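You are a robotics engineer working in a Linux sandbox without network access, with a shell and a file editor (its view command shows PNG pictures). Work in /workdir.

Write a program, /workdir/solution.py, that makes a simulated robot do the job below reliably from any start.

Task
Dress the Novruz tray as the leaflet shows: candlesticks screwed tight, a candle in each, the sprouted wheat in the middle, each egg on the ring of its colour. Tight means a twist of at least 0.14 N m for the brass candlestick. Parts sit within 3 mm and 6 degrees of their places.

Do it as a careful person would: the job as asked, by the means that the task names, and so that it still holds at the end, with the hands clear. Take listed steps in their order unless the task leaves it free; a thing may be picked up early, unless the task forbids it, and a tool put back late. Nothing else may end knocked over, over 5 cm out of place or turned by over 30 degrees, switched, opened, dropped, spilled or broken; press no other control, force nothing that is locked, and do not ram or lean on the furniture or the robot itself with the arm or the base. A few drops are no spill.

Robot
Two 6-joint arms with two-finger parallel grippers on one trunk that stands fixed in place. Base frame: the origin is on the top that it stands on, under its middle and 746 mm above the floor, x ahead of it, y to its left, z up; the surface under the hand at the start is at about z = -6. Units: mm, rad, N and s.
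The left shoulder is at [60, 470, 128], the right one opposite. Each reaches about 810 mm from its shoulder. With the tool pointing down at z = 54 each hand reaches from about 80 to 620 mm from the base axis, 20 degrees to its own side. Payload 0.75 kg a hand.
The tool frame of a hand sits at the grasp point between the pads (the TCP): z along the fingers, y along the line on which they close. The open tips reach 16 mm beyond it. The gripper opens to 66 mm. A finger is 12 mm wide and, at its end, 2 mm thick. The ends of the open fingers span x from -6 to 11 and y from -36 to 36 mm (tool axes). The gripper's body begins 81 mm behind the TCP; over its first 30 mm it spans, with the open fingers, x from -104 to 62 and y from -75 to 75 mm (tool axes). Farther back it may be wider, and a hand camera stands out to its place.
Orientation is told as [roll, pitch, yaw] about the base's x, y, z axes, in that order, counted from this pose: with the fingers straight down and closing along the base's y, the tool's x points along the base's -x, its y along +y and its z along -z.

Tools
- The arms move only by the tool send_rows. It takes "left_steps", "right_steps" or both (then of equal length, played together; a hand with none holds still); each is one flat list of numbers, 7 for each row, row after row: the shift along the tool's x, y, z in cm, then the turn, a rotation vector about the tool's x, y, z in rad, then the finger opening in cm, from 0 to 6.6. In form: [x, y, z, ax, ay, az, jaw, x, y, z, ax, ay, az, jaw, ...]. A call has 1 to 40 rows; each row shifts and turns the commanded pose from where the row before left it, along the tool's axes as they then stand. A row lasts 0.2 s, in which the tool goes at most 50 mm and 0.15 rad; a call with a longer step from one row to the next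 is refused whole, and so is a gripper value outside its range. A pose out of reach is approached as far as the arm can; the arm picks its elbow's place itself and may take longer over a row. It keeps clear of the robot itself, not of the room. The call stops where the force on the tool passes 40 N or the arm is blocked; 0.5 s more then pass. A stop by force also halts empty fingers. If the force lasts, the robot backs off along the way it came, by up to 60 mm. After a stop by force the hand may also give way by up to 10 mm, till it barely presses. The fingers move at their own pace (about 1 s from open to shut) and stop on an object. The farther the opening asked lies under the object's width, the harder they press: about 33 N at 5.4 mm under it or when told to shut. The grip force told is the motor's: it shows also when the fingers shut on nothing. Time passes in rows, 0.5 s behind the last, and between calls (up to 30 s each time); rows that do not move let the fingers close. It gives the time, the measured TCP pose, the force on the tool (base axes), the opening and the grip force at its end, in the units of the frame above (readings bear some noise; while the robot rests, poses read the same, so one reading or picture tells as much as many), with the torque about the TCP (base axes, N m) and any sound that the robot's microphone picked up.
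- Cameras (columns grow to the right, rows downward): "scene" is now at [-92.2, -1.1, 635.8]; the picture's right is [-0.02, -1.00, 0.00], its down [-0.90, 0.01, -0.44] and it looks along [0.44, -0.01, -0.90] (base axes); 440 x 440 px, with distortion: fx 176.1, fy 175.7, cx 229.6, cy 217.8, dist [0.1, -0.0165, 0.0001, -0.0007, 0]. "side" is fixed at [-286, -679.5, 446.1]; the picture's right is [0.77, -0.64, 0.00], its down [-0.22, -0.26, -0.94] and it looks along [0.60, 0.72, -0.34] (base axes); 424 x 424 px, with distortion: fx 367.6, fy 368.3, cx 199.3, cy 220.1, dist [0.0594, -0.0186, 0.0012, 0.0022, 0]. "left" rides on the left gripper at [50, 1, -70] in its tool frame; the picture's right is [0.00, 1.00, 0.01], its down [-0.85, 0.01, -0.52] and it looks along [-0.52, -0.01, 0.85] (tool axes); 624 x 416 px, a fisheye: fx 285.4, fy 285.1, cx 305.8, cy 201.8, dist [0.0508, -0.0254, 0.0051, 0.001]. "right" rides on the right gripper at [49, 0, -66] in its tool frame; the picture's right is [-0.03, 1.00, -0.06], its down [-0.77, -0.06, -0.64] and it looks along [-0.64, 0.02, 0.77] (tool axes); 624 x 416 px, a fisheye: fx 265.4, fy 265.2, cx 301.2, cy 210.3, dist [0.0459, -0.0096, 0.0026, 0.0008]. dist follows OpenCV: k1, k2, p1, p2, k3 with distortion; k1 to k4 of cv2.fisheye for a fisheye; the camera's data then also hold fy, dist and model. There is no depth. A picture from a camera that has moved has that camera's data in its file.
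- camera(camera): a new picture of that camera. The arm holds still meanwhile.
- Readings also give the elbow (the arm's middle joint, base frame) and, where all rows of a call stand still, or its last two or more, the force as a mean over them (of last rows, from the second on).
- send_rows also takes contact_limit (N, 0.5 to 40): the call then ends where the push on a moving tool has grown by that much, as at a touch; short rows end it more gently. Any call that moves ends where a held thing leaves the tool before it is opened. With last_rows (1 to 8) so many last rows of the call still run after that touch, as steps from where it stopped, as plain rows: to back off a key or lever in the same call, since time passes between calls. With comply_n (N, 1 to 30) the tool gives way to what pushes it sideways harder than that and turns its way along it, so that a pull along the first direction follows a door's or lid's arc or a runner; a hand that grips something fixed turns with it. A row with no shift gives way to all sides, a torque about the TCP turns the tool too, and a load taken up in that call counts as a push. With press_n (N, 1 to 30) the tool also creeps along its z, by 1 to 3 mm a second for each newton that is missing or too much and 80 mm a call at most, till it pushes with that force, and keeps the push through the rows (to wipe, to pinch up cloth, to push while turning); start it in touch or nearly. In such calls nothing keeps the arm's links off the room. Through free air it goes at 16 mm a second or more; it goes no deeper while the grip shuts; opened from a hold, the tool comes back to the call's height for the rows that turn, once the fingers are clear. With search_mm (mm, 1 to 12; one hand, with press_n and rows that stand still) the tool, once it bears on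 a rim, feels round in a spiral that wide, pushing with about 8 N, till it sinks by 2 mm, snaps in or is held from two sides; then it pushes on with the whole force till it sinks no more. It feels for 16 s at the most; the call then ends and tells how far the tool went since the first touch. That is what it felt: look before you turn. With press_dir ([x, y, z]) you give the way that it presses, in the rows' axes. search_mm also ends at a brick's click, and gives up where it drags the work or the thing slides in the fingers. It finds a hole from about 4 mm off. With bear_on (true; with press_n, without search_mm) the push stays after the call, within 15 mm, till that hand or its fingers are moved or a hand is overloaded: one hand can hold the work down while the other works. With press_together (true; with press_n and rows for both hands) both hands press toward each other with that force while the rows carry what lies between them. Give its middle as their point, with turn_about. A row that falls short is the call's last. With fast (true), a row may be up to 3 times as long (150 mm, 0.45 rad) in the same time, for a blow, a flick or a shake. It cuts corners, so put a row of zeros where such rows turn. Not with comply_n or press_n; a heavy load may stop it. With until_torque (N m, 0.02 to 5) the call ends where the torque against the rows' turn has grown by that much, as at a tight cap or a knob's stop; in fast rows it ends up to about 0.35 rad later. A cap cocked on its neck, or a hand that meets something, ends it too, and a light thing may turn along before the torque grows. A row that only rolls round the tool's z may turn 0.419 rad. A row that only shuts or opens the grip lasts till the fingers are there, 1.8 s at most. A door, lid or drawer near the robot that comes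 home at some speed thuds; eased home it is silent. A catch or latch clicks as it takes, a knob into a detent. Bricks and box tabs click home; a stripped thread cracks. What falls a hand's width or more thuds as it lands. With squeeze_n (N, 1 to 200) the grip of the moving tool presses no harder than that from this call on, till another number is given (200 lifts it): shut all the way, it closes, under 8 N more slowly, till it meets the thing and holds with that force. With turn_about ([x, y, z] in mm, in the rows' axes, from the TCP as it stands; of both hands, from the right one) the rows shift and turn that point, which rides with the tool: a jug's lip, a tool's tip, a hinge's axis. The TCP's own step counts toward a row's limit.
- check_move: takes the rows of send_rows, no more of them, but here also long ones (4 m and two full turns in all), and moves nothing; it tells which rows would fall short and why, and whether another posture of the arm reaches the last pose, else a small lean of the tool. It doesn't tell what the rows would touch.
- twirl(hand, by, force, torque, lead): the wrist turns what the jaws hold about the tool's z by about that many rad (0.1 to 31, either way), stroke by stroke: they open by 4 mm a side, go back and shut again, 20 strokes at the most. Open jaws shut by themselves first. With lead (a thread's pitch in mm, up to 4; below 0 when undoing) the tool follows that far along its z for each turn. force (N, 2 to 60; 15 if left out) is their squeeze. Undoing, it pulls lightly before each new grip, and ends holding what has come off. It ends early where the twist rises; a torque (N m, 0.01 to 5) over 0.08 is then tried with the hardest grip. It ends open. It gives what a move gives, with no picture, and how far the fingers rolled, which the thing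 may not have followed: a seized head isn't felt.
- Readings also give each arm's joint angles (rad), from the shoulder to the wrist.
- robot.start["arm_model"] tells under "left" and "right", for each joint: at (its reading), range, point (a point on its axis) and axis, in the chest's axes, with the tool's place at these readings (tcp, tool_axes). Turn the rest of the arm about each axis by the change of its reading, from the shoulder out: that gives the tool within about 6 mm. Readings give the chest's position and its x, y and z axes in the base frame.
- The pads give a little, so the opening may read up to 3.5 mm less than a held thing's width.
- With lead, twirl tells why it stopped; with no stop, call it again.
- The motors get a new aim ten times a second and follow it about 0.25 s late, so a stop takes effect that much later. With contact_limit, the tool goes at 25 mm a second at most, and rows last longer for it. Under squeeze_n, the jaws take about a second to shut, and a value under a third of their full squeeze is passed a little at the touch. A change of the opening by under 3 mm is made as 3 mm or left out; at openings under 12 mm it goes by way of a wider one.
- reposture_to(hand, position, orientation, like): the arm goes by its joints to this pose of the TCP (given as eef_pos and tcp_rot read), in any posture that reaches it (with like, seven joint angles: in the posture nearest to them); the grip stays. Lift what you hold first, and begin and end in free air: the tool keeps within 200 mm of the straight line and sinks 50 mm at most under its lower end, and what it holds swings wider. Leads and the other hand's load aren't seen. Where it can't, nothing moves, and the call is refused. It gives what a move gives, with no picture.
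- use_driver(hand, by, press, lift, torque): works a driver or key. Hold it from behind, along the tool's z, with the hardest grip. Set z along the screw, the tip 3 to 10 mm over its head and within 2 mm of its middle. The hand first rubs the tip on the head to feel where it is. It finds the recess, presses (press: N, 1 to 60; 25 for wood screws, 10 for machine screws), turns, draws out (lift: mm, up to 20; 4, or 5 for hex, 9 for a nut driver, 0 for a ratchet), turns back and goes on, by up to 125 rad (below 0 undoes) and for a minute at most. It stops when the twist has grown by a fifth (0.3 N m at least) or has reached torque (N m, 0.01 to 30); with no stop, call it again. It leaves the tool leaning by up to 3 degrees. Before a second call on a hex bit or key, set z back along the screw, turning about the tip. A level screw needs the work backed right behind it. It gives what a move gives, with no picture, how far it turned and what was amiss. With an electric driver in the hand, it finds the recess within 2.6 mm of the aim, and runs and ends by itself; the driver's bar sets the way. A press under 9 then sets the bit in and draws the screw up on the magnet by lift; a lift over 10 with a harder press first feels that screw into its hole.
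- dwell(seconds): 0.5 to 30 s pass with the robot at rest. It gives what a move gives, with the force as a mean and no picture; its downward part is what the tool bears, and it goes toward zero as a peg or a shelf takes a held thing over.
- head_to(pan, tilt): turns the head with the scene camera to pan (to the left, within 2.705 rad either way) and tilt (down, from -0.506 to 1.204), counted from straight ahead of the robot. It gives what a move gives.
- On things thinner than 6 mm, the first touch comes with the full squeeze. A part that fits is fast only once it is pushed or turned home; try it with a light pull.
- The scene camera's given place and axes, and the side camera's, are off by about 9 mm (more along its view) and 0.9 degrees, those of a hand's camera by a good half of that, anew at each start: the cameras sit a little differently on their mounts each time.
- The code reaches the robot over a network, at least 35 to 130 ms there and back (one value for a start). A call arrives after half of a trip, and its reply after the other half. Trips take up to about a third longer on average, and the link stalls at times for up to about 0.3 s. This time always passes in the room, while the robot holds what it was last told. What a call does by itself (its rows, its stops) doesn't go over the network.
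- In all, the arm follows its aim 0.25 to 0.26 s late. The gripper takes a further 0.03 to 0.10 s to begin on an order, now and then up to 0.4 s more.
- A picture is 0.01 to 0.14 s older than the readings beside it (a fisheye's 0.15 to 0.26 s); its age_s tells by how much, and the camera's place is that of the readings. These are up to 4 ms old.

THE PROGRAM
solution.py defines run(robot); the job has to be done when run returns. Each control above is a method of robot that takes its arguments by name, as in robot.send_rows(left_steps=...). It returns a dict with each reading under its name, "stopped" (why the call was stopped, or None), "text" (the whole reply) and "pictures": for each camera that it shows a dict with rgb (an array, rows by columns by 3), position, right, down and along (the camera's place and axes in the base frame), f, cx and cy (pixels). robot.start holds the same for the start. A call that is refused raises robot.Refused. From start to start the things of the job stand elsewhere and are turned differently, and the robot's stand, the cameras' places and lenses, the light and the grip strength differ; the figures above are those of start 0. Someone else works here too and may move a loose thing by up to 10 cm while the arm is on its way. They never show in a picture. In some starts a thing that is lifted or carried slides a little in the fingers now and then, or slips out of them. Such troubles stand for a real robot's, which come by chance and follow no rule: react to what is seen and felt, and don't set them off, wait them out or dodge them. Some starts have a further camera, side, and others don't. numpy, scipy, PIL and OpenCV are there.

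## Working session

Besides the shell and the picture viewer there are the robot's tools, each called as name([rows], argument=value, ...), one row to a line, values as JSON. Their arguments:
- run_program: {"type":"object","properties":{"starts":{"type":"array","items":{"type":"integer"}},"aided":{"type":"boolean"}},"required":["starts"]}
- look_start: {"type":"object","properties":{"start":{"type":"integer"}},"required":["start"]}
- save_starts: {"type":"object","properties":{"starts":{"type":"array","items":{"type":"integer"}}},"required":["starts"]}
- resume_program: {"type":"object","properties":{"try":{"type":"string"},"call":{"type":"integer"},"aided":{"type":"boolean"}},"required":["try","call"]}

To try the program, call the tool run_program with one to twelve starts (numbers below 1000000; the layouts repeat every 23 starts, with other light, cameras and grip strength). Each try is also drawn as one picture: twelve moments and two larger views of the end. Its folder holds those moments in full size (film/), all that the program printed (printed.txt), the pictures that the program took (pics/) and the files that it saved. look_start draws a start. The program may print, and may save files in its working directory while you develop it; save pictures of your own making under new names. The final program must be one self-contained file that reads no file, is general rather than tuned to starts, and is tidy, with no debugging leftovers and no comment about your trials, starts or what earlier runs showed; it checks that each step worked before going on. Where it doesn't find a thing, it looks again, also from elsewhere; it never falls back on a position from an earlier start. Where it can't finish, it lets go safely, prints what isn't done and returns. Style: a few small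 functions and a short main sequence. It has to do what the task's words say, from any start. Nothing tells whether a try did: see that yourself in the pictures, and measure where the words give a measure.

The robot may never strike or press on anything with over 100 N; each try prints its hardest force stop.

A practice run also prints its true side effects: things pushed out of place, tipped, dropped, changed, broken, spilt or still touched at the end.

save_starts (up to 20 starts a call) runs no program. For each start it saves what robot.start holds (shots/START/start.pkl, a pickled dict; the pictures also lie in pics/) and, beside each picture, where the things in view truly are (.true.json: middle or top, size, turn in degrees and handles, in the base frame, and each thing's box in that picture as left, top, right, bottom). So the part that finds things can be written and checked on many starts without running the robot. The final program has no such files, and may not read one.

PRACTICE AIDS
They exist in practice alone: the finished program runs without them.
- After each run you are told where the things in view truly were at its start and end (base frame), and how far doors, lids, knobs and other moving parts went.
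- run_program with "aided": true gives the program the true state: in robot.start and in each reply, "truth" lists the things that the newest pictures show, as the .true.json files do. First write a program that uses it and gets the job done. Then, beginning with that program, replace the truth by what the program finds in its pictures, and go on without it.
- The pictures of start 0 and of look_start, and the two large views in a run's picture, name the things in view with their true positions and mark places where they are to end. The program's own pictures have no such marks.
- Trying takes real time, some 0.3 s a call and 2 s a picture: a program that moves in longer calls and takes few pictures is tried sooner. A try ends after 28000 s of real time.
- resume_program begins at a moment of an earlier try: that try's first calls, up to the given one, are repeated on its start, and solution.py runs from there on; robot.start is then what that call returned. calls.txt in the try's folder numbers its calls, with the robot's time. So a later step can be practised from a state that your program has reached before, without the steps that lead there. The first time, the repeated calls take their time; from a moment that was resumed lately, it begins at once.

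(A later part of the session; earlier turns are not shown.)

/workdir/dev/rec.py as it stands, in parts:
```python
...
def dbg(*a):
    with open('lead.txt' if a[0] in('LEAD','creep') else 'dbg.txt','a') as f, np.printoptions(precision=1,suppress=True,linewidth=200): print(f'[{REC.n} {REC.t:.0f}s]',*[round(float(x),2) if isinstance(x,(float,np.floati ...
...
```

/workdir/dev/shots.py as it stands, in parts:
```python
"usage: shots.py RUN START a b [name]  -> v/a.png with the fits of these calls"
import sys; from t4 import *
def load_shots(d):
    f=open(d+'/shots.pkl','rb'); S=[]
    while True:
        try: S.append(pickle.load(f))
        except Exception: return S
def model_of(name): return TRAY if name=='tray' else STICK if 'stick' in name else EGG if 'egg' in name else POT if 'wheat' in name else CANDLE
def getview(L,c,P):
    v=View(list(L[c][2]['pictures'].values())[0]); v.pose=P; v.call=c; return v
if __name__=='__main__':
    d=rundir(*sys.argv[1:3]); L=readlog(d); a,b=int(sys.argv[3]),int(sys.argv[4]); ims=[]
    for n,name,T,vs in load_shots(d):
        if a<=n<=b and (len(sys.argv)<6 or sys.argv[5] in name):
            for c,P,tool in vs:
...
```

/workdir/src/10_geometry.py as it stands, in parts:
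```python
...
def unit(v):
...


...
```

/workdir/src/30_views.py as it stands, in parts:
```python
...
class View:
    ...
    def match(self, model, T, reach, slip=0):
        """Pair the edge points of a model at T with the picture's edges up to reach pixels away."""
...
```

View /workdir/v/a.png

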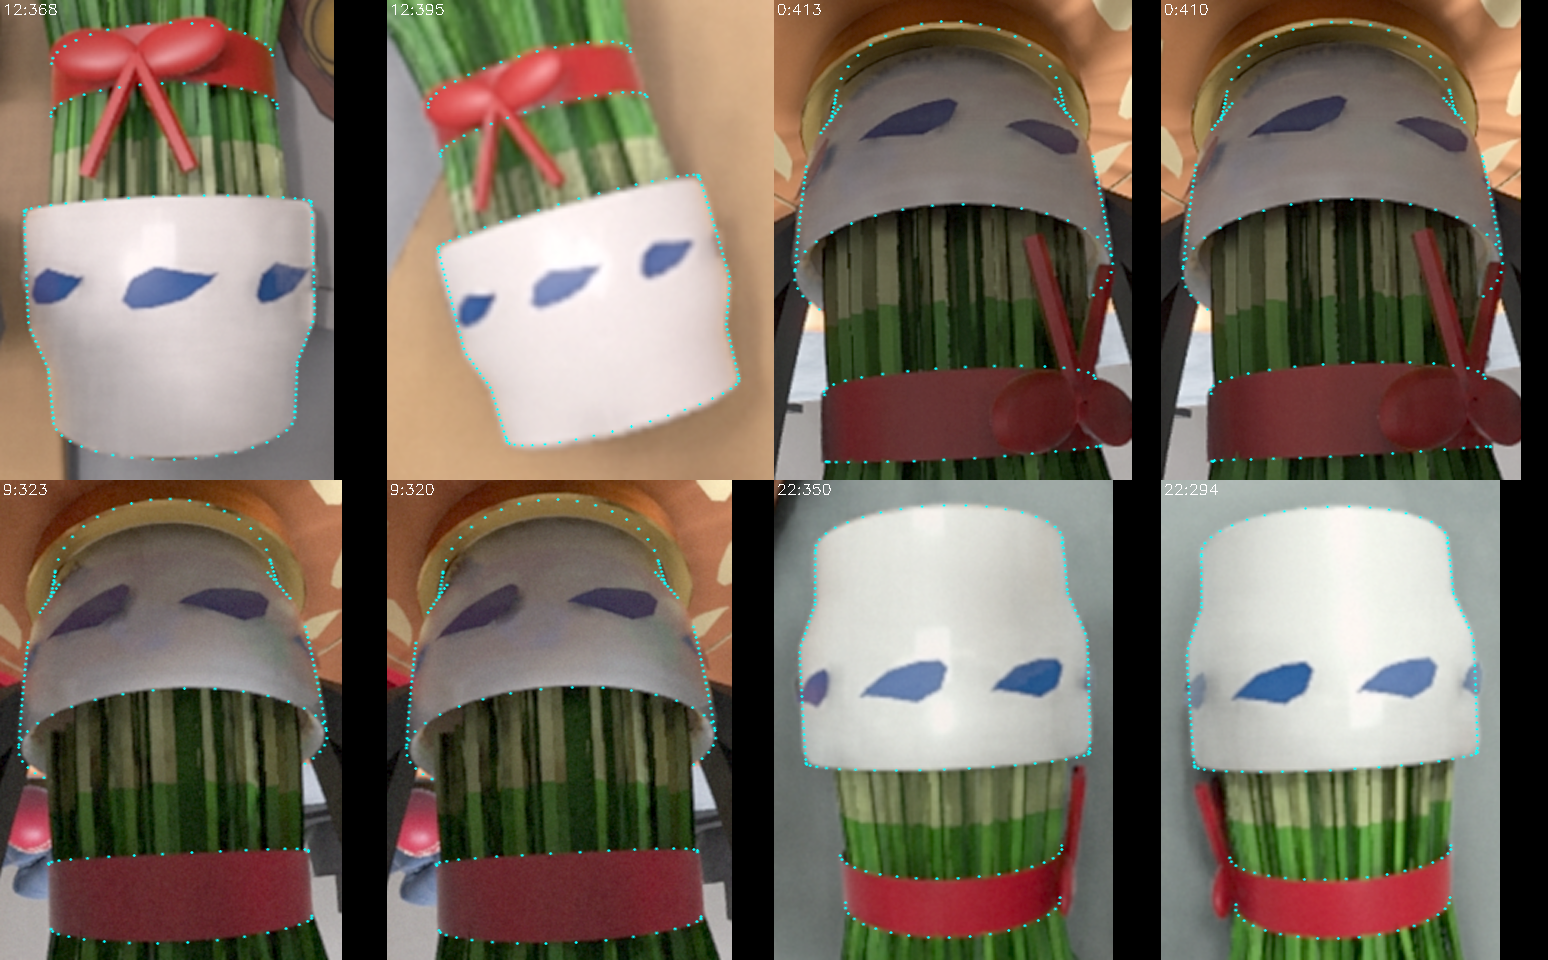

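```bash
cd /workdir/dev; cat > t48.py <<'E'
from ck import *
import re
for d in sorted(glob.glob('../runs/01[89]_*')+glob.glob('../runs/021_*')):
    S={n:T for n,name,T,vs in load_shots(d) if name!='tray' and len(vs)==1}
    seq=[]; name=''
    def flush():
        if len(seq)>3:
            print(d[-11:],name)
            for n,r,t in seq[1:10]: print('    ',n,r,t,'axis',np.round(np.degrees(unit(S[n][:3,2])[:2]),1))
    for l in open(d+'/dbg.txt'):
        if ' plan ' in l or 'SETBACK' in l: flush(); seq=[]; name=' '.join(l.split()[3:8])
        m=re.match(r'\[(\d+) .*\]   rel (\[.*\]) (<.*>)',l)
        if m: seq.append((int(m[1]),m[2],m[3]))
    flush()
E
python3 t48.py | cut -c1-120
```

```text
/018_start0 candlestick right lean -45.0 pick
     97 [-1.7  0.4 14.1] <true -2.3 -0.4 13.6 tilt 0> axis [0.1 0.1]
     106 [0.7 0.7 3.1] <true 0.7 0.6 2.6 tilt 0> axis [0.3 0.2]
     108 [-0.3 -0.7  0.9] <true -0.3 -0.4 0.6 tilt 0> axis [ 0.3 -0.2]
     109 [-0.2 -0.5  0.9] <true -0.3 -0.4 0.6 tilt 0> axis [ 0.2 -0.2]
/018_start0 candlestick right lean -36.0 pick
     211 [ 1.2  1.4 15.2] <true 1.5 1.5 14.6 tilt 0> axis [-0.   0.1]
     220 [0.  0.7 3.1] <true 0.5 0.5 2.6 tilt 1> axis [ 0.3 -0.2]
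     223 [ 0.5 -0.6  1.2] <true 0.5 0.5 0.6 tilt 0> axis [-0.4  0. ]
     224 [ 0.6 -0.6  1.2] <true 0.5 0.5 0.6 tilt 0> axis [-0.4 -0. ]
/018_start0 sprouted wheat right lean -27.0
     404 [ 0.2 -1.4 19.3] <true 1.0 -1.0 18.2 tilt 1> axis [0.2 0.5]
     410 [ 0.2 -0.8  1.7] <true 0.0 -1.0 2.2 tilt 1> axis [-0.2  0.5]
     413 [-0.  -0.7  0.5] <true 0.0 -1.0 0.2 tilt 1> axis [-0.7  0.3]
/018_start0 candle right lean -27.0 pick
     669 [-2.4 -1.3 32.7] <true -0.3 -0.4 31.4 tilt 1> axis [0.8 0.4]
     677 [ 0.7  0.3 26.3] <true 4.7 2.6 22.4 tilt 2> axis [2.7 1.9]
     680 [ 1.1  1.8 24.4] <true 1.7 0.6 22.4 tilt 2> axis [-0.6 -1.7]
     684 [-0.3 -0.9 30.2] <true 0.7 -0.4 28.4 tilt 0> axis [-0.2 -0.1]
     692 [-1.1  0.7 23.8] <true 0.7 1.6 21.4 tilt 0> axis [0.7 0.1]
     694 [-2.1 -2.2 16.7] <true 1.7 -0.4 12.4 tilt 1> axis [2.  1.2]
     697 [-1.4 -0.9  4.1] <true 0.7 -0.4 0.4 tilt 0> axis [0.7 0.5]
/018_start0 candle right lean -9.0 pick
     724 [-0.1  0.6 30.1] <true 0.3 1.4 29.4 tilt 0> axis [0.  0.3]
     728 [-1.1 -1.2 13.6] <true 0.3 0.4 13.4 tilt 1> axis [0.6 0.2]
     730 [-0.8 -0.8  1.1] <true 0.3 1.4 0.4 tilt 2> axis [0.6 0.6]
018_start15 candlestick right lean 54.0 pick
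     83 [-1.9  0.  12.9] <true -1.7 0.5 11.7 tilt 1> axis [0.4 0. ]
     87 [-0.1 -0.4  0.3] <true 0.3 0.5 -0.3 tilt 0> axis [-0.   0.3]
     88 [-0.1 -0.5  0.3] <true 0.3 0.5 -0.3 tilt 0> axis [-0.1  0.4]
018_start15 candlestick right lean -63.0 pick
     269 [-1.5 -1.1 12.1] <true -1.9 -1.3 11.7 tilt 1> axis [0.  0.2]
     275 [0.8 0.5 2.5] <true 0.1 0.7 -0.3 tilt 0> axis [-0.1  0.1]
     277 [0.  1.1 0.1] <true 0.1 -0.3 -0.3 tilt 0> axis [0.3 0. ]
     278 [0.4 1.2 0.2] <true 0.1 -0.3 -0.3 tilt 0> axis [ 0.2 -0.2]
018_start15 sprouted wheat right lean -27.0
     364 [ 0.2 -1.2 17.9] <true 1.0 -1.0 16.8 tilt 1> axis [-0.4  0.2]
     372 [ 0.8 -0.8  3. ] <true 1.0 -1.0 1.8 tilt 1> axis [-0.4  0.2]
     374 [ 0.3 -0.5  0.4] <true 1.0 -1.0 -0.2 tilt 1> axis [-0.2  0. ]
018_start15 candle right lean -18.0 pick
     656 [-0.   0.9 30.6] <true 0.3 1.5 30.8 tilt 0> axis [0.1 0.1]
     661 [ 0.2  0.2 18.7] <true 0.3 0.5 18.8 tilt 0> axis [0.1 0. ]
     663 [-0.6 -1.  11.1] <true 0.3 -0.5 11.8 tilt 0> axis [0.6 0.6]
     666 [-0.4 -0.8  0.3] <true 0.3 -0.5 -0.2 tilt 1> axis [ 0.1 -0.3]
018_start15 candle right lean -9.0 pick
     693 [-1.5 -1.  29.6] <true -0.3 -0.5 29.8 tilt 0> axis [-0.   0.4]
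     699 [-2.  -2.3 13.2] <true -0.3 0.5 12.8 tilt 0> axis [0.7 1.2]
     701 [-1.4 -1.9  0.3] <true 0.7 0.5 -0.2 tilt 1> axis [0.4 1. ]
018_start19 candlestick right lean -45.0 pick
     85 [-0.8 -1.6 11. ] <true -1.8 -2.6 10.5 tilt 1> axis [-0.6  0. ]
     90 [0.2 0.3 0.3] <true 0.2 -0.6 -0.5 tilt 0> axis [0.  0.1]
     91 [-0.1  0.1  0.2] <true 0.2 -0.6 -0.5 tilt 0> axis [0.1 0.4]
018_start19 candlestick right lean -63.0 pick
     180 [-0.   1.2 11.8] <true -0.2 0.6 11.5 tilt 0> axis [0.7 0.2]
     188 [-0.4  0.7 -0.4] <true -1.2 -0.4 -0.5 tilt 0> axis [-0.3  1. ]
     189 [-0.5  0.8 -0.3] <true -1.2 -0.4 -0.5 tilt 0> axis [-0.2  0.5]
018_start19 sprouted wheat right lean -54.0
     291 [-1.7 -0.8 16.6] <true -1.0 -1.0 15.6 tilt 1> axis [0.2 0.6]
     299 [0.6 0.6 1.2] <true 1.0 1.0 0.6 tilt 1> axis [0.1 0.2]
     301 [0.7 0.6 0.8] <true 1.0 1.0 -0.4 tilt 1> axis [0.  0.1]
018_start19 candle left lean -45.0 pick
     696 [ 1.8 -1.4 27.6] <true 3.0 -2.4 28.7 tilt 1> axis [0.5 0.8]
     702 [-0.1  0.5 11.9] <true 0.0 -2.4 13.7 tilt 2> axis [ 0.  -0.5]
     704 [ 0.6  1.9 -1.9] <true 0.0 -1.4 0.7 tilt 2> axis [ 0.  -0.5]
018_start22 candlestick right lean -63.0 pick
     86 [-1.6  0.1 12.4] <true -1.6 0.2 12.2 tilt 1> axis [ 0.  -0.1]
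     93 [-0.8  0.5  2. ] <true -0.6 0.2 1.2 tilt 1> axis [-0.1 -0.5]
     94 [-0.8  0.4  1.9] <true -0.6 0.2 1.2 tilt 1> axis [-0.1 -0.5]
018_start22 candlestick right lean -63.0 pick
     183 [-0.   0.3 11.1] <true -1.6 -0.2 11.2 tilt 1> axis [-0.2 -0. ]
     191 [ 0.6  1.1 -1.1] <true -1.6 0.8 0.2 tilt 0> axis [0.6 0.3]
     192 [ 0.7  1.2 -1. ] <true -1.6 0.8 0.2 tilt 0> axis [0.5 0.1]
018_start22 sprouted wheat right lean -54.0
     362 [ 1.6 -0.9 16. ] <true 0.0 -1.0 14.9 tilt 1> axis [-0.5  0.4]
     367 [ 0.5 -0.2  1.6] <true 0.0 -1.0 0.9 tilt 0> axis [0.3 0.1]
     369 [0.8 0.3 0.6] <true 0.0 -0.0 -0.1 tilt 0> axis [ 0.1 -0.2]
018_start22 candle right lean -18.0 pick
     698 [-1.   0.9 29.4] <true 0.6 1.2 27.6 tilt 0> axis [ 0.2 -0.1]
     706 [ 0.9  3.5 23.3] <true 1.6 2.2 20.6 tilt 2> axis [-0.3 -1.5]
     708 [ 0.6  0.6 23.2] <true 1.6 0.2 20.6 tilt 1> axis [-0.2 -0.8]
     712 [-0.3 -0.4 30.7] <true 1.6 1.2 28.6 tilt 1> axis [-0.2  0.2]
     717 [-1.2 -0.8  9.9] <true 0.6 1.2 8.6 tilt 1> axis [0.8 1.3]
     719 [-1.2 -0.5  1.9] <true 0.6 0.2 0.6 tilt 0> axis [0.5 0.3]
/018_start4 candlestick right lean -63.0 pick
     89 [ 0.7 -3.2 13. ] <true 2.1 -1.6 12.5 tilt 1> axis [-0.2  0.4]
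     95 [-1.3  2.   4. ] <true 0.1 2.4 3.5 tilt 1> axis [ 0.  -0.3]
     98 [-0.   0.9  2.8] <true 1.1 1.4 2.5 tilt 0> axis [-0.3 -0.1]
     101 [-1.3 -0.9 12.8] <true 0.1 0.4 12.5 tilt 0> axis [-0.5  0.3]
     106 [ 0.3 -0.6 -0.4] <true 1.1 0.4 -0.5 tilt 0> axis [-0.3 -0.5]
     107 [ 0.7 -1.6 -0. ] <true 1.1 0.4 -0.5 tilt 0> axis [-0.1 -0.4]
/018_start4 candlestick right lean -45.0 pick
     252 [ 0.7  2.  12. ] <true -1.1 1.7 11.5 tilt 0> axis [0.2 0. ]
     259 [0.3 3.  4.1] <true -1.1 2.7 3.5 tilt 1> axis [-0.1 -0.4]
     261 [-0.3 -0.1 -0.6] <true -0.1 -0.3 -0.5 tilt 0> axis [0.5 0.3]
     262 [-0.3 -0.1 -0.6] <true -0.1 -0.3 -0.5 tilt 0> axis [0.5 0.3]
/018_start4 sprouted wheat right lean -54.0
     364 [-0.1 -0.2 16.6] <true 0.0 -0.0 15.6 tilt 1> axis [0.5 0. ]
     368 [-0.3  0.1  1.5] <true -1.0 -0.0 0.6 tilt 1> axis [0.  0.2]
     371 [0.  0.3 0.8] <true 0.0 -0.0 -0.4 tilt 0> axis [-0.1 -0.1]
/018_start4 candle right lean -9.0 pick
     743 [-1.9  1.  31.2] <true 0.2 0.9 29.7 tilt 1> axis [ 0.  -0.4]
     750 [-1.2 -2.8 12.4] <true 1.2 -0.1 12.7 tilt 1> axis [0.7 1.5]
     752 [-0.6 -2.   0.2] <true 1.2 -1.1 0.7 tilt 1> axis [0.  0.3]
/018_start9 candlestick right lean -36.0 pick
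     88 [ 1.   0.4 14.4] <true 1.3 -0.2 14.5 tilt 1> axis [-0.3 -0.4]
     97 [0.1 1.2 3.2] <true 0.3 0.8 2.5 tilt 1> axis [-0.2  0. ]
     100 [ 0.6 -1.1 -0.1] <true 0.3 -0.2 -0.5 tilt 0> axis [-0.   0.6]
     101 [ 0.6 -1.3 -0. ] <true 0.3 -0.2 -0.5 tilt 0> axis [-0.1  0.7]
/018_start9 candlestick right lean -36.0 pick
     188 [-0.2  1.4 15.3] <true -1.3 1.2 15.5 tilt 1> axis [-0.3 -0.4]
     196 [1.1 1.4 4.1] <true 0.7 1.2 4.5 tilt 1> axis [-0.1 -0.5]
     198 [ 0.2 -0.5 -0.7] <true -0.3 -0.8 -0.5 tilt 0> axis [0.1 0.5]
     199 [ 0.3 -0.5 -0.7] <true -0.3 -0.8 -0.5 tilt 0> axis [-0.1  0.5]
/018_start9 sprouted wheat right lean -36.0
     311 [-2.  -0.1 17.9] <true -2.0 -1.0 16.9 tilt 0> axis [0.3 0.3]
     320 [ 1.  -0.2  3.4] <true 0.0 -0.0 1.9 tilt 1> axis [-0.5  0.7]
     323 [0.7 0.3 1.1] <true 0.0 -0.0 -0.1 tilt 1> axis [-0.2 -0.2]
/018_start9 sprouted wheat left lean -9.0
     351 [ 0.   0.8 19.7] <true -1.0 2.0 11.9 tilt 4> axis [-0.4  0.2]
     358 [ 1.5 -1.4 12.5] <true 0.0 1.0 7.9 tilt 2> axis [-0.8 -0.1]
     360 [ 2.4 -0.7  6.5] <true 0.0 0.0 -0.1 tilt 0> axis [-1.3 -1. ]
     362 [ 2.3 -1.7  6.4] <true 1.0 -1.0 -0.1 tilt 1> axis [-0.   0.5]
/018_start9 candle right lean -18.0 pick
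     643 [-0.  -0.1 32.1] <true -0.3 1.2 33.9 tilt 0> axis [ 0.1 -0. ]
     649 [ 0.2  3.  21.6] <true -0.3 3.2 22.9 tilt 1> axis [ 0.1 -0.6]
     651 [ 1.8  2.6 21.6] <true 1.7 2.2 22.9 tilt 1> axis [-0.2 -0.8]
     654 [ 0.8  0.2 32.1] <true -0.3 0.2 32.9 tilt 1> axis [-0.2 -0.3]
     663 [-2.2  1.8 21.9] <true -2.3 3.2 22.9 tilt 0> axis [0.1 0.4]
     666 [-2.3  0.1 21.3] <true -1.3 1.2 22.9 tilt 2> axis [0.9 0.1]
     669 [ 0.7  0.2 32.1] <true 0.7 0.2 32.9 tilt 2> axis [-0.2 -1.2]
     677 [-0.5  2.3 21.7] <true -0.3 2.2 22.9 tilt 1> axis [ 0.  -0.8]
     680 [ 0.1  1.3 21.5] <true -0.3 1.2 21.9 tilt 2> axis [ 0.1 -1. ]
/019_start1 candlestick right lean -36.0 pick
     95 [-0.1 -1.1 10.8] <true -1.2 -0.6 10.0 tilt 0> axis [-0.1  0.3]
     100 [0.2 0.8 3.5] <true -0.2 1.4 3.0 tilt 1> axis [ 0.8 -0.4]
     103 [0.1 0.1 0. ] <true -0.2 0.4 -0.0 tilt 0> axis [0.1 0. ]
     106 [ 0.2  0.2 -0. ] <true -0.2 0.4 -0.0 tilt 0> axis [ 0.2 -0. ]
/019_start1 candlestick right lean -63.0 pick
     188 [ 1.1  1.6 11.3] <true -0.4 0.6 12.0 tilt 0> axis [0.2 0.3]
     196 [-1.4  0.1 -0.2] <true 0.2 -0.4 -1.0 tilt 0> axis [ 0.3 -0.2]
     198 [-0.4  0.5 -0.5] <true 0.2 -0.4 -1.0 tilt 0> axis [ 0.3 -0. ]
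/019_start1 sprouted wheat right lean -18.0
     295 [-0.9 -1.2 16.7] <true -1.0 -2.0 18.0 tilt 1> axis [0.2 0.4]
     300 [-0.2  2.   3.7] <true 1.0 -1.0 4.0 tilt 1> axis [ 0.9 -2. ]
     303 [-1.   1.3  0.6] <true -1.0 -1.0 -0.0 tilt 0> axis [ 0.3 -0.8]
/019_start1 green egg left lean -54.0
     365 [ 0.6 -1.5 13.7] <true 0.0 -2.6 13.1 tilt 1> axis [-0.  -0.6]
     373 [-0.4 -1.9  1.9] <true 0.0 -1.6 1.1 tilt 0> axis [0.5 1.2]
     375 [-0.4 -0.1  0.4] <true 0.0 -0.6 -0.9 tilt 1> axis [0.6 0.1]
/019_start1 yellow egg left lean -63.0
     441 [-0.9 -0.3 13.3] <true -1.0 -1.1 13.1 tilt 1> axis [ 0.4 -0.7]
     447 [ 1.4 -1.3  1. ] <true -0.0 -0.1 0.1 tilt 1> axis [-1.8  1. ]
     450 [ 1.2 -0.6  1. ] <true -0.0 -0.1 0.1 tilt 1> axis [-0.   0.5]
/019_start1 blue egg left lean -45.0
     482 [-0.6 -1.5 13.1] <true -1.0 -1.9 12.1 tilt 0> axis [ 0.5 -0.1]
     489 [-0.2 -0.3  0.9] <true 0.0 0.1 0.1 tilt 0> axis [0.3 0.6]
     492 [-0.2 -0.4  1. ] <true 0.0 0.1 0.1 tilt 0> axis [0.4 0.8]
/019_start1 red egg left lean -63.0
     604 [-0.8 -1.2 14. ] <true -0.0 -1.4 14.1 tilt 1> axis [ 0.5 -0.5]
     611 [2.  0.8 1.9] <true -0.0 -0.4 0.1 tilt 1> axis [-0.4  0.4]
     613 [1.5 1.  1.4] <true -0.0 -0.4 0.1 tilt 1> axis [-0.4  0.4]
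/019_start1 candle right lean -36.0 pick
     646 [ 1.1  0.  31.8] <true 0.2 0.5 33.8 tilt 1> axis [-0.4  0.4]
     655 [ 0.1 -0.6 14.2] <true 0.2 2.5 15.8 tilt 3> axis [-0.4  0.4]
     658 [-0.4 -0.3  2.5] <true 1.2 1.5 3.8 tilt 2> axis [-0.4  0.4]
/019_start1 candle right lean -18.0 pick
     689 [-1.8 -1.1 29. ] <true -0.2 0.5 29.8 tilt 1> axis [0.4 0.4]
     694 [-1.3 -1.7 13.4] <true 0.8 2.5 13.8 tilt 3> axis [1.  2.7]
     697 [-1.  -1.7  0.2] <true 1.8 1.5 0.8 tilt 3> axis [1.5 1.5]
019_start11 candlestick right lean -36.0 pick
     110 [ 0.8 -0.4 13.2] <true -0.4 -0.9 13.3 tilt 1> axis [-0.5  0.1]
     118 [0.6 0.3 2.9] <true -0.4 0.1 2.3 tilt 1> axis [ 0.1 -0.3]
     120 [ 0.4 -0.8  2.1] <true -0.4 -0.9 1.3 tilt 0> axis [-0.1  0.8]
     122 [0.3 0.2 1.9] <true -0.4 0.1 1.3 tilt 2> axis [0.5 0.5]
019_start11 candlestick right lean -63.0 pick
     279 [-0.1 -1.  13.2] <true -0.6 -0.1 12.3 tilt 1> axis [0.2 0.2]
     286 [-1.9  0.1  1.3] <true 0.4 0.9 0.3 tilt 1> axis [0.4 0.2]
     288 [-1.7 -0.2 -0.4] <true 0.4 0.9 -0.7 tilt 0> axis [-0.1  0.6]
019_start11 sprouted wheat right lean -18.0
     377 [-0.2 -1.2 17.4] <true 0.0 -3.0 17.1 tilt 1> axis [0.5 0.2]
     385 [0.5 2.4 8.8] <true 0.0 0.0 9.1 tilt 2> axis [-0.6 -0.7]
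     387 [0.5 1.  4.4] <true 0.0 -2.0 4.1 tilt 2> axis [-0.4 -1.2]
     390 [ 0.2 -1.4 -1. ] <true 0.0 -1.0 0.1 tilt 0> axis [0.1 2.2]
019_start11 green egg left lean -54.0
     461 [ 0.1  0.3 15.1] <true 0.1 1.1 14.8 tilt 1> axis [ 0.2 -0. ]
     470 [ 0.  -0.6  1.5] <true 0.1 0.1 -0.2 tilt 1> axis [-0.3  0.3]
     473 [-0.4 -0.4  1.1] <true -0.9 0.1 -0.2 tilt 1> axis [-0.2  0.4]
019_start11 yellow egg left lean -63.0
     532 [-0.1  1.5 13.2] <true 0.9 0.5 12.8 tilt 1> axis [ 0.1 -0.2]
     539 [ 1.4 -1.3  1.9] <true 0.9 -1.5 0.8 tilt 0> axis [-0.7  0.4]
     541 [ 1.4 -1.4  1.4] <true -0.1 -0.5 -0.2 tilt 2> axis [-1.5  0.7]
019_start11 blue egg left lean -54.0
     570 [ 0.4  1.4 13.6] <true -0.9 -0.5 13.8 tilt 0> axis [-0.2 -0.5]
     575 [-0.9 -2.7  2.5] <true -0.9 -2.5 1.8 tilt 1> axis [0.8 1.2]
     577 [-0.6 -0.8  0.2] <true -0.9 -0.5 -1.2 tilt 0> axis [0.4 0.5]
019_start11 red egg left lean -45.0
     606 [-1.4 -0.4 16.3] <true -1.1 -1.1 14.8 tilt 1> axis [0.6 0.2]
     614 [ 1.  -1.1  1.8] <true 0.9 -2.1 0.8 tilt 0> axis [-0.2  0.6]
     617 [ 0.1 -0.5  1. ] <true -0.1 -1.1 -1.2 tilt 0> axis [0.1 0.3]
019_start11 candle right lean -27.0 pick
     644 [-0.3 -1.6 27.6] <true -0.1 -2.5 27.9 tilt 0> axis [0.5 0.7]
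     652 [-0.3 -0.5 18.5] <true 0.9 -0.5 18.9 tilt 0> axis [0.5 0.7]
     655 [-1.6 -2.5 15.5] <true -0.1 -1.5 15.9 tilt 1> axis [0.5 0.7]
     658 [-1.  -1.2 -0.7] <true -0.1 -0.5 -0.1 tilt 1> axis [0.5 0.7]
019_start11 candle right lean -18.0 pick
     687 [-0.1 -1.4 31.5] <true 1.1 -0.5 31.9 tilt 0> axis [0.2 0.6]
     691 [-1.7 -2.6 14. ] <true 1.1 0.5 13.9 tilt 0> axis [0.9 1.5]
     693 [-2.6 -3.4 -0. ] <true 1.1 1.5 -0.1 tilt 2> axis [1.8 3.1]
/019_start2 candlestick right lean -45.0 pick
     83 [ 0.5 -0.7 11. ] <true 0.4 -0.3 10.4 tilt 0> axis [-0.2  0.2]
     91 [-0.5  0.9  4.2] <true -1.6 1.7 3.4 tilt 2> axis [-0.5  1.3]
     93 [ 0.4 -0.4  0.4] <true -0.6 -0.3 -0.6 tilt 0> axis [-0.4  0.4]
     95 [ 0.4 -0.4  0.5] <true -0.6 -0.3 -0.6 tilt 0> axis [-0.   0.1]
/019_start2 candlestick right lean -36.0 pick
     218 [-0.1  0.5 12.2] <true 0.1 0.8 11.4 tilt 0> axis [ 0.3 -0.2]
     224 [-0.4  0.9  3.1] <true 1.1 0.8 2.4 tilt 0> axis [ 0.3 -0.2]
     226 [-0.3  0.8 -0.2] <true 0.1 0.8 -0.6 tilt 0> axis [ 0.3 -0.2]
     228 [-0.2  0.7 -0.2] <true 0.1 0.8 -0.6 tilt 0> axis [ 0.2 -0.3]
/019_start2 sprouted wheat right lean -18.0
     335 [-0.6 -0.5 16.7] <true -1.0 -1.0 17.1 tilt 1> axis [0.5 0.1]
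     343 [0.9 1.9 7.4] <true -0.0 1.0 8.1 tilt 1> axis [-0.2 -0.4]
     345 [ 0.5 -0.8  6.2] <true -1.0 -1.0 7.1 tilt 1> axis [ 0.6 -0.6]
     349 [-1.7  0.8 18.8] <true -3.0 1.0 20.1 tilt 1> axis [-0.2  0.1]
     355 [ 0.3 -0.9  1.3] <true -1.0 -1.0 2.1 tilt 1> axis [0.2 0.2]
     357 [ 0.5  0.1 -0.9] <true -1.0 -0.0 0.1 tilt 1> axis [ 0.6 -0.2]
/019_start2 blue egg left lean -54.0
     417 [ 1.2 -1.  12.8] <true 1.4 -1.2 11.6 tilt 1> axis [ 0.3 -0.1]
     425 [ 0.5 -1.3  1.6] <true 0.4 -1.2 0.6 tilt 2> axis [0.6 0.2]
     427 [ 1.1 -1.3  1.5] <true 0.4 -0.2 0.6 tilt 2> axis [-0.1 -0. ]
/019_start2 red egg left lean -54.0
     455 [-0.6  0.  11.8] <true -0.4 0.7 11.6 tilt 1> axis [ 0.4 -0. ]
     461 [ 0.3 -0.   0.5] <true -0.4 -0.3 -0.4 tilt 2> axis [-1.2 -0.9]
     463 [0.1 0.3 0.4] <true -0.4 -0.3 -0.4 tilt 4> axis [-0.8 -2.7]
/019_start2 green egg left lean -63.0
     494 [ 0.3 -0.5 14.6] <true 1.4 -1.7 14.6 tilt 0> axis [ 0.3 -0.1]
     502 [ 1.6 -1.8  2.3] <true 1.4 -1.7 1.6 tilt 1> axis [-0.8  0.9]
     505 [ 1.7 -2.   1.2] <true 0.4 -1.7 0.6 tilt 5> axis [-4.5  2.1]
< truncated lines 238-338 >
...-18.0
     426 [ 0.3  0.7 18. ] <true 1.0 -0.0 18.3 tilt 1> axis [-0.1  0.5]
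     432 [-0.4  0.7  4.2] <true 1.0 -0.0 4.3 tilt 1> axis [0.  0.3]
     434 [-0.2  0.2  0.1] <true -0.0 -0.0 0.3 tilt 1> axis [0.  0.4]
/019_start5 red egg left lean -18.0
     531 [-0.5 -0.6 14.3] <true -0.2 0.3 13.7 tilt 1> axis [-0.1  0.1]
     535 [0.2 0.  1.2] <true -0.2 0.3 -0.3 tilt 1> axis [-0.9 -1.1]
     537 [-0.1 -0.4  1.2] <true -0.2 0.3 -0.3 tilt 1> axis [-0.1  0.1]
/019_start5 yellow egg right lean -54.0
     633 [ 0.4  2.  15.4] <true -0.5 2.6 14.7 tilt 0> axis [-0.3  0.1]
     642 [0.2 1.8 2.2] <true 0.5 1.6 1.7 tilt 0> axis [-0.  -0.6]
     645 [-0.3  0.8  1.3] <true -0.5 0.6 0.7 tilt 0> axis [ 0.1 -0.5]
/019_start5 blue egg left lean -54.0
     679 [-0.5 -0.3 14.6] <true 0.5 1.4 14.7 tilt 1> axis [ 0.1 -0.3]
     687 [ 0.1 -1.   1.7] <true 0.5 -0.6 0.7 tilt 0> axis [-0.2  0.1]
     689 [ 0.1 -1.   1.6] <true 0.5 -0.6 0.7 tilt 1> axis [0.4 0.1]
/019_start5 green egg left lean -63.0
     722 [ 1.   0.1 14.8] <true 1.2 -1.3 14.7 tilt 1> axis [-0.8 -1.4]
     731 [-0.1 -1.1  0.6] <true 1.2 -0.3 -1.3 tilt 1> axis [0.2 1.5]
     734 [-0.  -1.1  0.2] <true 1.2 -0.3 -1.3 tilt 0> axis [0.7 0.9]
/019_start6 candlestick right lean -36.0 pick
     139 [-0.9 -0.7 11.3] <true 0.0 -0.1 10.0 tilt 0> axis [-0.1  0.6]
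     145 [-0.2  1.2  4.4] <true 1.0 1.9 3.0 tilt 1> axis [-0.1  1. ]
     147 [ 0.4 -0.7  1. ] <true 1.0 0.9 -0.0 tilt 0> axis [-0.3  0.9]
     149 [ 0.3 -0.8  1.1] <true 1.0 0.9 -0.0 tilt 0> axis [0.  0.7]
/019_start6 candlestick right lean -63.0 pick
     462 [-0.8 -0.9 11.1] <true -0.4 -1.7 10.0 tilt 1> axis [-0.2 -0.1]
     468 [ 0.2 -0.2  1.1] <true 0.6 0.3 -0.0 tilt 0> axis [-0.3  0.1]
     470 [ 1.2 -0.7  1. ] <true 0.6 0.3 -0.0 tilt 0> axis [-0.4 -0.2]
/019_start7 candlestick right lean -45.0 pick
     145 [ 0.5 -0.3 11.4] <true 0.5 -1.4 10.9 tilt 1> axis [ 0.1 -0.6]
     155 [ 0.3 -0.   2.5] <true 0.5 -0.4 -0.1 tilt 0> axis [-0.8  0.1]
     158 [-0.2 -0.9  0. ] <true 0.5 -1.4 -0.1 tilt 0> axis [-0.3 -0.4]
     161 [ 0.1 -0.2  0.2] <true 0.5 -0.4 -0.1 tilt 0> axis [ 0.1 -0.3]
/019_start7 candlestick right lean -45.0 pick
     319 [ 0.4 -0.9 10.4] <true 0.5 0.4 9.9 tilt 1> axis [-0.2  0.4]
     328 [3.1 1.9 4.3] <true 2.5 2.4 3.9 tilt 1> axis [-0.  -0.6]
     331 [2.9 2.3 4.5] <true 2.5 2.4 3.9 tilt 1> axis [-0.3 -0.5]
     335 [ 1.   2.1 13.4] <true 0.5 2.4 12.9 tilt 1> axis [-0.3 -0.8]
     341 [ 0.3 -0.2  0.7] <true -0.5 0.4 -0.1 tilt 0> axis [-0.1 -0. ]
     344 [ 0.3 -0.3  0.7] <true -0.5 0.4 -0.1 tilt 0> axis [-0.1  0. ]
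/019_start7 sprouted wheat right lean -18.0
     446 [ 0.6  0.4 14. ] <true 0.0 -1.0 14.0 tilt 1> axis [0.1 0.1]
     451 [0.3 0.6 6.4] <true 0.0 -1.0 7.0 tilt 2> axis [-0. -0.]
     454 [0.4 0.6 2.9] <true 0.0 -1.0 3.0 tilt 2> axis [-0.  -0.3]
     457 [ 0.4 -0.2 -0.3] <true 0.0 -1.0 0.0 tilt 2> axis [-0.2  0.2]
/019_start7 yellow egg left lean -9.0
     490 [-1.5 -1.  15.1] <true -0.3 -1.5 13.0 tilt 0> axis [ 0.2 -0. ]
     498 [ 2.1 -0.8  2. ] <true 0.7 -0.5 1.0 tilt 1> axis [-2.7  0.1]
     500 [1.2 0.2 0.7] <true 0.7 -0.5 -1.0 tilt 3> axis [-0.7  0.1]
/019_start7 green egg left lean -63.0
     529 [-0.8  2.1 12.5] <true -0.6 1.7 12.0 tilt 1> axis [ 0.4 -0.8]
     537 [-0.8 -1.8  2.2] <true -0.6 -1.3 1.0 tilt 1> axis [0.2 0.8]
     540 [-0.  -0.7  0.8] <true 0.4 -0.3 0.0 tilt 0> axis [-0.   0.6]
/019_start7 red egg left lean -63.0
     600 [ 0.   0.4 12.9] <true 1.6 0.3 13.0 tilt 0> axis [0.2 0.2]
     606 [ 2.2 -1.4  2.4] <true 1.6 -1.7 1.0 tilt 0> axis [-0.6  0. ]
     608 [ 1.4 -0.3  1. ] <true 0.6 -0.7 0.0 tilt 0> axis [-0.5  0. ]
/019_start7 blue egg left lean -63.0
     669 [-1.  -0.1 13.8] <true -1.7 -2.5 14.0 tilt 0> axis [-0.5 -0.6]
     677 [ 0.9 -1.2  1.3] <true -0.7 -0.5 1.0 tilt 1> axis [1.6 0.7]
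     680 [-0.7 -1.6  2. ] <true -0.7 0.5 0.0 tilt 1> axis [0.  0.6]
/019_start8 candlestick right lean -36.0 pick
     89 [ 0.9  0.8 14.1] <true -0.2 0.1 12.3 tilt 0> axis [0.1 0.2]
     97 [-0.7  2.2  5. ] <true -1.2 2.1 4.3 tilt 0> axis [0.  0.7]
     99 [ 0.5 -0.8  0. ] <true -0.2 0.1 -0.7 tilt 0> axis [-0.1  0.7]
     101 [ 0.3 -0.6 -0.1] <true -0.2 0.1 -0.7 tilt 0> axis [0.4 0.4]
/019_start8 candlestick right lean -45.0 pick
     184 [-1.9  1.3 13.9] <true -1.8 2.9 13.3 tilt 0> axis [-0.6  0.5]
     189 [0.2 0.4 3.8] <true 1.2 1.9 3.3 tilt 1> axis [ 0.5 -0. ]
     191 [ 0.5 -1.  -0.2] <true 0.2 0.9 -0.7 tilt 0> axis [-0.6  0.4]
     193 [ 0.4 -1.  -0.1] <true 0.2 0.9 -0.7 tilt 0> axis [-0.3  0.3]
/019_start8 sprouted wheat right lean -27.0
     271 [ 0.6  0.7 16.7] <true 1.0 1.0 16.5 tilt 1> axis [-0.2 -0. ]
     277 [-0.1  0.   1.9] <true 0.0 0.0 0.5 tilt 1> axis [-0.5 -0.3]
     279 [0.  0.4 0.6] <true 0.0 0.0 0.5 tilt 0> axis [-1.  -0.5]
/019_start8 yellow egg left lean -54.0
     310 [ 0.7 -0.8 12.8] <true 1.8 -0.1 12.6 tilt 1> axis [ 0.2 -0.2]
     317 [ 0.1 -3.4  3.4] <true -0.2 -2.1 3.6 tilt 1> axis [-0.3  1.2]
     320 [ 1.3 -2.3  3.3] <true 1.8 -1.1 2.6 tilt 2> axis [ 0.5 -0.3]
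     324 [-0.2  0.3 16.1] <true -0.2 0.9 15.6 tilt 1> axis [-0.1 -0.3]
     333 [ 0.6 -0.2  1.6] <true -0.2 1.9 0.6 tilt 0> axis [-0.5  0.8]
     335 [ 0.9 -0.4  1.3] <true 0.8 0.9 0.6 tilt 1> axis [-0.3  0.4]
/019_start8 green egg left lean -45.0
     362 [-0.5  0.1 15.4] <true -0.3 0.2 14.6 tilt 1> axis [-0.1  0.3]
     366 [ 1.8 -1.5  2.8] <true 0.7 -1.8 2.6 tilt 2> axis [-0.9 -0.2]
     368 [ 1.8 -0.6  1.7] <true 0.7 -0.8 0.6 tilt 3> axis [-2.3 -1.1]
     370 [0.2 0.  0.3] <true -0.3 0.2 -0.4 tilt 2> axis [-0.7 -0.6]
/019_start8 red egg left lean -63.0
     432 [-0.3 -0.9 16.5] <true 0.3 -1.2 16.6 tilt 0> axis [0.1 0.3]
     439 [ 0.7 -2.5  2.1] <true 0.3 -1.2 1.6 tilt 0> axis [-1.1  1.4]
     441 [ 1.  -0.4  0.3] <true 0.3 -0.2 -0.4 tilt 1> axis [-0.5  0.6]
/019_start8 blue egg left lean -63.0
     470 [ 0.1  0.6 15.2] <true 0.2 -0.9 15.6 tilt 1> axis [-0.1 -0.4]
     475 [ 0.3 -0.4  1.3] <true 0.2 -0.9 0.6 tilt 1> axis [0.1 0.5]
     477 [ 0.5 -1.3  1.9] <true 0.2 -0.9 0.6 tilt 1> axis [-0.2  0.1]
/019_start8 candle right lean -18.0 pick
     506 [ 0.1 -1.2 28.8] <true 1.1 -0.1 27.7 tilt 0> axis [-0.6  0.4]
     515 [-0.7 -0.9 15.1] <true 1.1 0.9 12.7 tilt 1> axis [0.7 1.2]
     517 [-1.  -1.5  0.4] <true 1.1 1.9 0.7 tilt 2> axis [0.9 2. ]
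/019_start8 candle right lean -18.0 pick
     548 [ 0.8 -1.4 32.7] <true 0.9 0.1 30.7 tilt 2> axis [0.2 0.3]
     552 [ 0.7  1.7 22.9] <true 2.9 6.1 21.7 tilt 2> axis [1.4 2.5]
     554 [ 0.1  0.1 25.9] <true 2.9 4.1 21.7 tilt 1> axis [2.4 2.6]
     557 [ 0.1  0.6 28.9] <true -0.1 2.1 24.7 tilt 3> axis [0.1 0.2]
     564 [ 0.2  0.8 25.5] <true 1.9 5.1 21.7 tilt 0> axis [1.8 3.4]
     566 [ 0.5  1.  24.8] <true 1.9 5.1 21.7 tilt 0> axis [1.4 2.9]
     572 [-0.8  0.4 30.7] <true -1.1 1.1 26.7 tilt 3> axis [-0.2 -0.7]
     579 [ 1.3  4.1 23.2] <true 1.9 6.1 21.7 tilt 1> axis [0.5 0.7]
     581 [ 0.9  3.3 24.6] <true 1.9 5.1 21.7 tilt 2> axis [0.4 0.2]
/019_start8 candle right lean -45.0 pick
     647 [ 0.7 -2.2 27.6] <true -0.1 -0.9 13.7 tilt 180> axis [-0.4  0.8]
     651 [ 0.9 -0.2 18.1] <true -0.1 1.1 0.7 tilt 179> axis [-0.3  0.3]
     653 [ 0.8 -1.7 19.1] <true -1.1 0.1 0.7 tilt 180> axis [-0.5  0.7]
     657 [-0.  -0.4 30.1] <true -1.1 1.1 11.7 tilt 179> axis [-0.  -0.3]
     664 [ 0.4 -0.1 17.7] <true -1.1 2.1 0.7 tilt 179> axis [-0.9  1.2]
     666 [ 1.4 -0.5 17.3] <true -2.1 7.1 -0.3 tilt 172> axis [-2.2  7.5]
/019_start8 candle right lean -18.0 pick
     691 [-0.9 -0.4 30. ] <true -0.1 1.1 11.7 tilt 178> axis [ 0.5 -0. ]
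     699 [-0.3  0.7 21.9] <true 0.9 3.1 0.7 tilt 177> axis [1.6 1.2]
     701 [-1.2 -0.8 22.8] <true -0.1 2.1 0.7 tilt 177> axis [2.1 2.8]
     705 [ 0.2 -0.9 30.6] <true 0.9 1.1 8.7 tilt 179> axis [0.  0.5]
     713 [-0.3 -2.3 26.6] <true 1.9 4.1 0.7 tilt 177> axis [2.2 6.4]
     715 [-0.4 -2.2 26.6] <true 0.9 4.1 0.7 tilt 177> axis [1.9 6.2]
/019_start8 candle left lean 63.0 pick
     845 [ 0.9  1.4 28.9] <true -0.1 1.1 21.7 tilt 178> axis [-0.5 -0.3]
     851 [ 0.8 -0.6 14.6] <true 0.9 -0.9 7.7 tilt 179> axis [-0.5 -0.3]
     854 [-0.5 -1.4  7.8] <true -1.1 -1.9 0.7 tilt 178> axis [-0.5 -0.3]
021_start12 candlestick right lean -45.0 pick
     91 [-1.1  0.3 11.1] <true -1.0 0.4 10.4 tilt 1> axis [0.2 0.4]
     98 [0.  0.8 3.5] <true 0.0 1.4 2.4 tilt 0> axis [ 0. -0.]
     101 [ 0.  -0.   0.5] <true 0.0 0.4 -0.6 tilt 0> axis [-0.2  0.2]
021_start12 sprouted wheat right lean -54.0
     415 [-0.7  0.5 20.2] <true -1.0 1.0 18.7 tilt 1> axis [ 0.1 -0.1]
     421 [ 0.1  2.1 11. ] <true 1.0 1.0 9.7 tilt 0> axis [ 0.1 -0.8]
     424 [ 1.4  0.9 10.6] <true 1.0 1.0 9.7 tilt 1> axis [-0.5 -0.4]
     429 [-0.1  1.2 21.7] <true -0.0 1.0 20.7 tilt 0> axis [ 0.2 -0.2]
     435 [-0.5 -0.4  2.2] <true -1.0 -1.0 1.7 tilt 0> axis [-0.2 -0.3]
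021_start12 candle right lean -18.0 pick
     716 [-1.   1.2 28.1] <true -1.5 -0.3 28.1 tilt 0> axis [-0.3  0.1]
     725 [-1.6  2.1 22.7] <true -1.5 0.7 23.1 tilt 1> axis [-0.3  0.1]
     728 [-1.  -2.1 17.4] <true 0.5 -1.3 18.1 tilt 1> axis [-0.1 -0.3]
021_start12 candle right lean -18.0 pick
     762 [ 0.7 -0.  27.1] <true 0.5 -0.7 23.1 tilt 4> axis [-0.2 -4. ]
     771 [ 1.2  4.2 20. ] <true 1.5 4.3 23.1 tilt 0> axis [0.1 0. ]
     774 [ 1.4  6.2 16.6] <true -0.5 0.3 23.1 tilt 3> axis [-1.  -3.3]
021_start13 candlestick right lean -36.0 pick
     267 [ 1.2 -0.7 12.7] <true 1.8 -1.2 12.2 tilt 0> axis [-0.6 -0. ]
     275 [0.3 0.7 2.9] <true 0.8 0.8 2.2 tilt 1> axis [0.3 0. ]
     277 [ 0.2 -0.   0.9] <true -0.2 -0.2 0.2 tilt 0> axis [-0.4  0.1]
021_start13 sprouted wheat right lean -27.0
     384 [-0.3 -1.4 17.6] <true 0.0 -2.0 16.7 tilt 0> axis [-0.3  0.3]
     393 [ 2.1  1.6 10.2] <true 2.0 0.0 9.7 tilt 1> axis [-0.5 -0.8]
     395 [-0.   0.6  5.4] <true -1.0 0.0 4.7 tilt 1> axis [-1.  -0.2]
021_start14 sprouted wheat right lean -18.0
     323 [-0.2 -0.8 18.5] <true -1.0 -2.0 18.4 tilt 1> axis [-0. -0.]
     330 [0.3 0.4 7.2] <true -1.0 -1.0 7.4 tilt 3> axis [-1.  -1.2]
     332 [0.5 0.4 7.4] <true -1.0 -2.0 7.4 tilt 4> axis [-1.4 -2.4]
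     336 [-0.1 -0.6 16.8] <true -0.0 -1.0 15.4 tilt 1> axis [-0.8 -1.2]
     341 [-0.3 -0.   8.6] <true -0.0 -2.0 7.4 tilt 4> axis [-0.1 -1.8]
     344 [0.5 0.6 6.1] <true -1.0 -3.0 6.4 tilt 5> axis [-1.1 -3.1]
     348 [-0.9 -1.2 21.2] <true -1.0 -1.0 15.4 tilt 2> axis [-0.1  0. ]
     356 [-3.1 -4.3  7.8] <true -3.0 -7.0 3.4 tilt 10> axis [1.7 1.1]
     358 [-3.7 -4.3  8.2] <true -4.0 -6.0 3.4 tilt 10> axis [2.7 1. ]
021_start14 sprouted wheat left lean -18.0
     515 [-0.6  0.8 17.9] <true -1.0 2.0 18.4 tilt 1> axis [ 0.1 -0.3]
     523 [ 0.6 -0.4  6.8] <true 0.0 -0.0 7.4 tilt 2> axis [ 0.6 -1. ]
     525 [ 0.5 -0.8  2. ] <true 0.0 -0.0 2.4 tilt 1> axis [-0.  -0.4]
021_start14 candle right lean -18.0 pick
     784 [-0.8  1.4 29.6] <true -1.3 0.5 31.2 tilt 1> axis [-0.3 -0.1]
     793 [ 2.5 -0.3 20.2] <true 2.7 1.5 21.2 tilt 1> axis [0.4 1.2]
     796 [-2.4 -1.5 14.4] <true 0.7 -0.5 15.2 tilt 1> axis [1.7 0.9]
021_start14 candle right lean -18.0 pick
     824 [-0.2  2.  30.5] <true 1.3 1.5 33.2 tilt 1> axis [ 0.1 -0.2]
     832 [ 2.8  0.8 18.8] <true 3.3 1.5 21.2 tilt 1> axis [0.1 0.4]
     834 [ 2.7  1.6 18.9] <true 4.3 1.5 21.2 tilt 0> axis [0.7 0.4]
     839 [ 0.4  1.2 31.5] <true 0.3 0.5 32.2 tilt 1> axis [ 0.  -0.1]
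     846 [ 0.5  1.8 20.8] <true 2.3 2.5 21.2 tilt 0> axis [-0.   0.1]
     849 [ 1.   2.5 20.8] <true 3.3 3.5 21.2 tilt 0> axis [0.4 0.4]
     852 [ 1.4  1.7 30.9] <true 2.3 1.5 31.2 tilt 0> axis [0.8 0.6]
     858 [-2.2 -1.4 13.4] <true 0.3 -0.5 14.2 tilt 0> axis [0.4 0.6]
021_start16 candlestick right lean -63.0 pick
     92 [-0.4 -1.4 10.5] <true -0.4 -0.7 10.2 tilt 0> axis [-0.4  0.2]
     101 [0.1 0.8 5. ] <true -0.4 1.3 3.2 tilt 1> axis [-0.3 -0.7]
     103 [ 0.8 -0.2  3.5] <true -0.4 1.3 2.2 tilt 0> axis [-0.4 -0.3]
     107 [-1.6 -0.5 12.5] <true -1.4 0.3 12.2 tilt 1> axis [-0.5  1.1]
     115 [2.7 1.4 5.4] <true 2.6 1.3 4.2 tilt 1> axis [-0.2 -0.2]
     118 [ 0.2 -0.  -0.1] <true -0.4 1.3 -0.8 tilt 0> axis [-0.6  0.3]
021_start16 candlestick right lean 54.0 pick
     235 [ 1.5 -0.5 15.6] <true 2.4 -0.3 14.2 tilt 1> axis [-0.3  0. ]
     241 [0.5 0.9 4.6] <true 2.4 1.7 3.2 tilt 1> axis [1.  0.3]
     244 [-1.2 -0.   0.1] <true 0.4 0.7 -0.8 tilt 0> axis [0.6 0.4]
021_start17 sprouted wheat right lean -18.0
     378 [-0.5 -0.7 17.6] <true 0.0 -2.0 17.7 tilt 1> axis [0.1 0.4]
     385 [1.1 2.  7.8] <true 1.0 -0.0 7.7 tilt 1> axis [ 0.2 -0.5]
     387 [0.2 0.6 6.2] <true 0.0 -1.0 6.7 tilt 1> axis [-0.1 -0.2]
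     390 [-1.4 -0.7 15.1] <true -1.0 -2.0 15.7 tilt 1> axis [ 0.3 -0.3]
     396 [0.1 1.6 7.1] <true 0.0 -0.0 7.7 tilt 1> axis [ 0.1 -0.4]
     398 [0.6 0.7 6.5] <true 1.0 -0.0 6.7 tilt 2> axis [-0.1  0.1]
     402 [ 1.1  1.4 18.3] <true 2.0 -0.0 18.7 tilt 2> axis [ 0.3 -1. ]
     407 [0.5 2.6 8.1] <true 1.0 1.0 8.7 tilt 1> axis [ 0.  -0.4]
     409 [0.8 2.1 7.5] <true 1.0 -0.0 7.7 tilt 2> axis [ 0.2 -1. ]
021_start17 candle right lean -27.0 pick
     634 [-0.9 -2.6 26.6] <true -0.7 -1.8 28.0 tilt 0> axis [ 0.3 -0.3]
     642 [ 1.   2.2 17.8] <true 1.3 1.2 19.0 tilt 0> axis [-0.4 -0.1]
     645 [ 0.6  1.5 14.4] <true 1.3 2.2 16.0 tilt 2> axis [-0.3 -0.1]
021_start18 candlestick right lean -27.0 pick
     187 [-1.   0.  12.9] <true -0.6 -0.1 13.2 tilt 0> axis [0.1 0.1]
     195 [-0.8  2.9  4. ] <true -0.6 1.9 4.2 tilt 1> axis [-0.3 -0.4]
     197 [ 0.2  0.9 -0.5] <true 0.4 -0.1 -0.8 tilt 0> axis [ 0.3 -0.1]
021_start18 yellow egg left lean -54.0
     398 [-0.  -0.4 15.1] <true -0.2 -0.7 13.7 tilt 1> axis [-0.  -0.3]
     407 [-0.1 -2.   3. ] <true -0.2 -1.7 1.7 tilt 0> axis [-0.4  0.7]
     410 [ 0.4 -0.4  1.6] <true -0.2 -0.7 0.7 tilt 1> axis [ 0.5 -0.2]
021_start18 candle right lean -18.0 pick
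     581 [ 0.9 -1.8 32.1] <true 1.2 -3.4 33.2 tilt 1> axis [-0.1 -0.3]
     589 [ 1.   2.1 20.6] <true 1.2 1.6 22.2 tilt 1> axis [-0.1  0.4]
     592 [ 0.3  0.5 16.1] <true 0.2 0.6 18.2 tilt 1> axis [-0.5  1. ]
021_start21 candlestick right lean -45.0 pick
     89 [-0.9  0.1 11.6] <true -1.7 -0.2 10.7 tilt 0> axis [0.2 0.4]
     97 [0.3 0.2 3.7] <true -0.7 0.8 2.7 tilt 1> axis [-0.1  0.2]
     100 [ 0.9 -0.1  1.1] <true 0.3 0.8 0.7 tilt 0> axis [-0.5  0.5]
021_start21 candlestick right lean -36.0 pick
     196 [-0.1 -0.3 13.2] <true -1.3 -0.8 12.7 tilt 0> axis [-0.   0.5]
     204 [-0.1  1.1  3.6] <true -0.3 1.2 3.7 tilt 0> axis [-0.6  0.8]
     207 [ 0.  -0.3  0.4] <true -0.3 -0.8 0.7 tilt 0> axis [-0.7  0.5]
021_start21 sprouted wheat right lean -18.0
     292 [-0.9 -0.3 17.8] <true -1.0 -1.0 18.5 tilt 1> axis [ 0.1 -0.2]
     300 [0.3 0.3 7.1] <true 0.0 -0.0 7.5 tilt 2> axis [0.1 0.3]
     302 [0.1 0.1 3.6] <true 0.0 -1.0 4.5 tilt 1> axis [0.1 0.2]
021_start21 blue egg left lean -63.0
     511 [-0.2 -0.9 15.4] <true -0.1 -2.6 15.2 tilt 1> axis [0.4 0.3]
     516 [-3.6 -1.8  3. ] <true -1.1 -0.6 2.2 tilt 1> axis [1.6 0.4]
     518 [-0.8 -0.2  1.1] <true 0.9 0.4 0.2 tilt 1> axis [1.6 0.5]
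```

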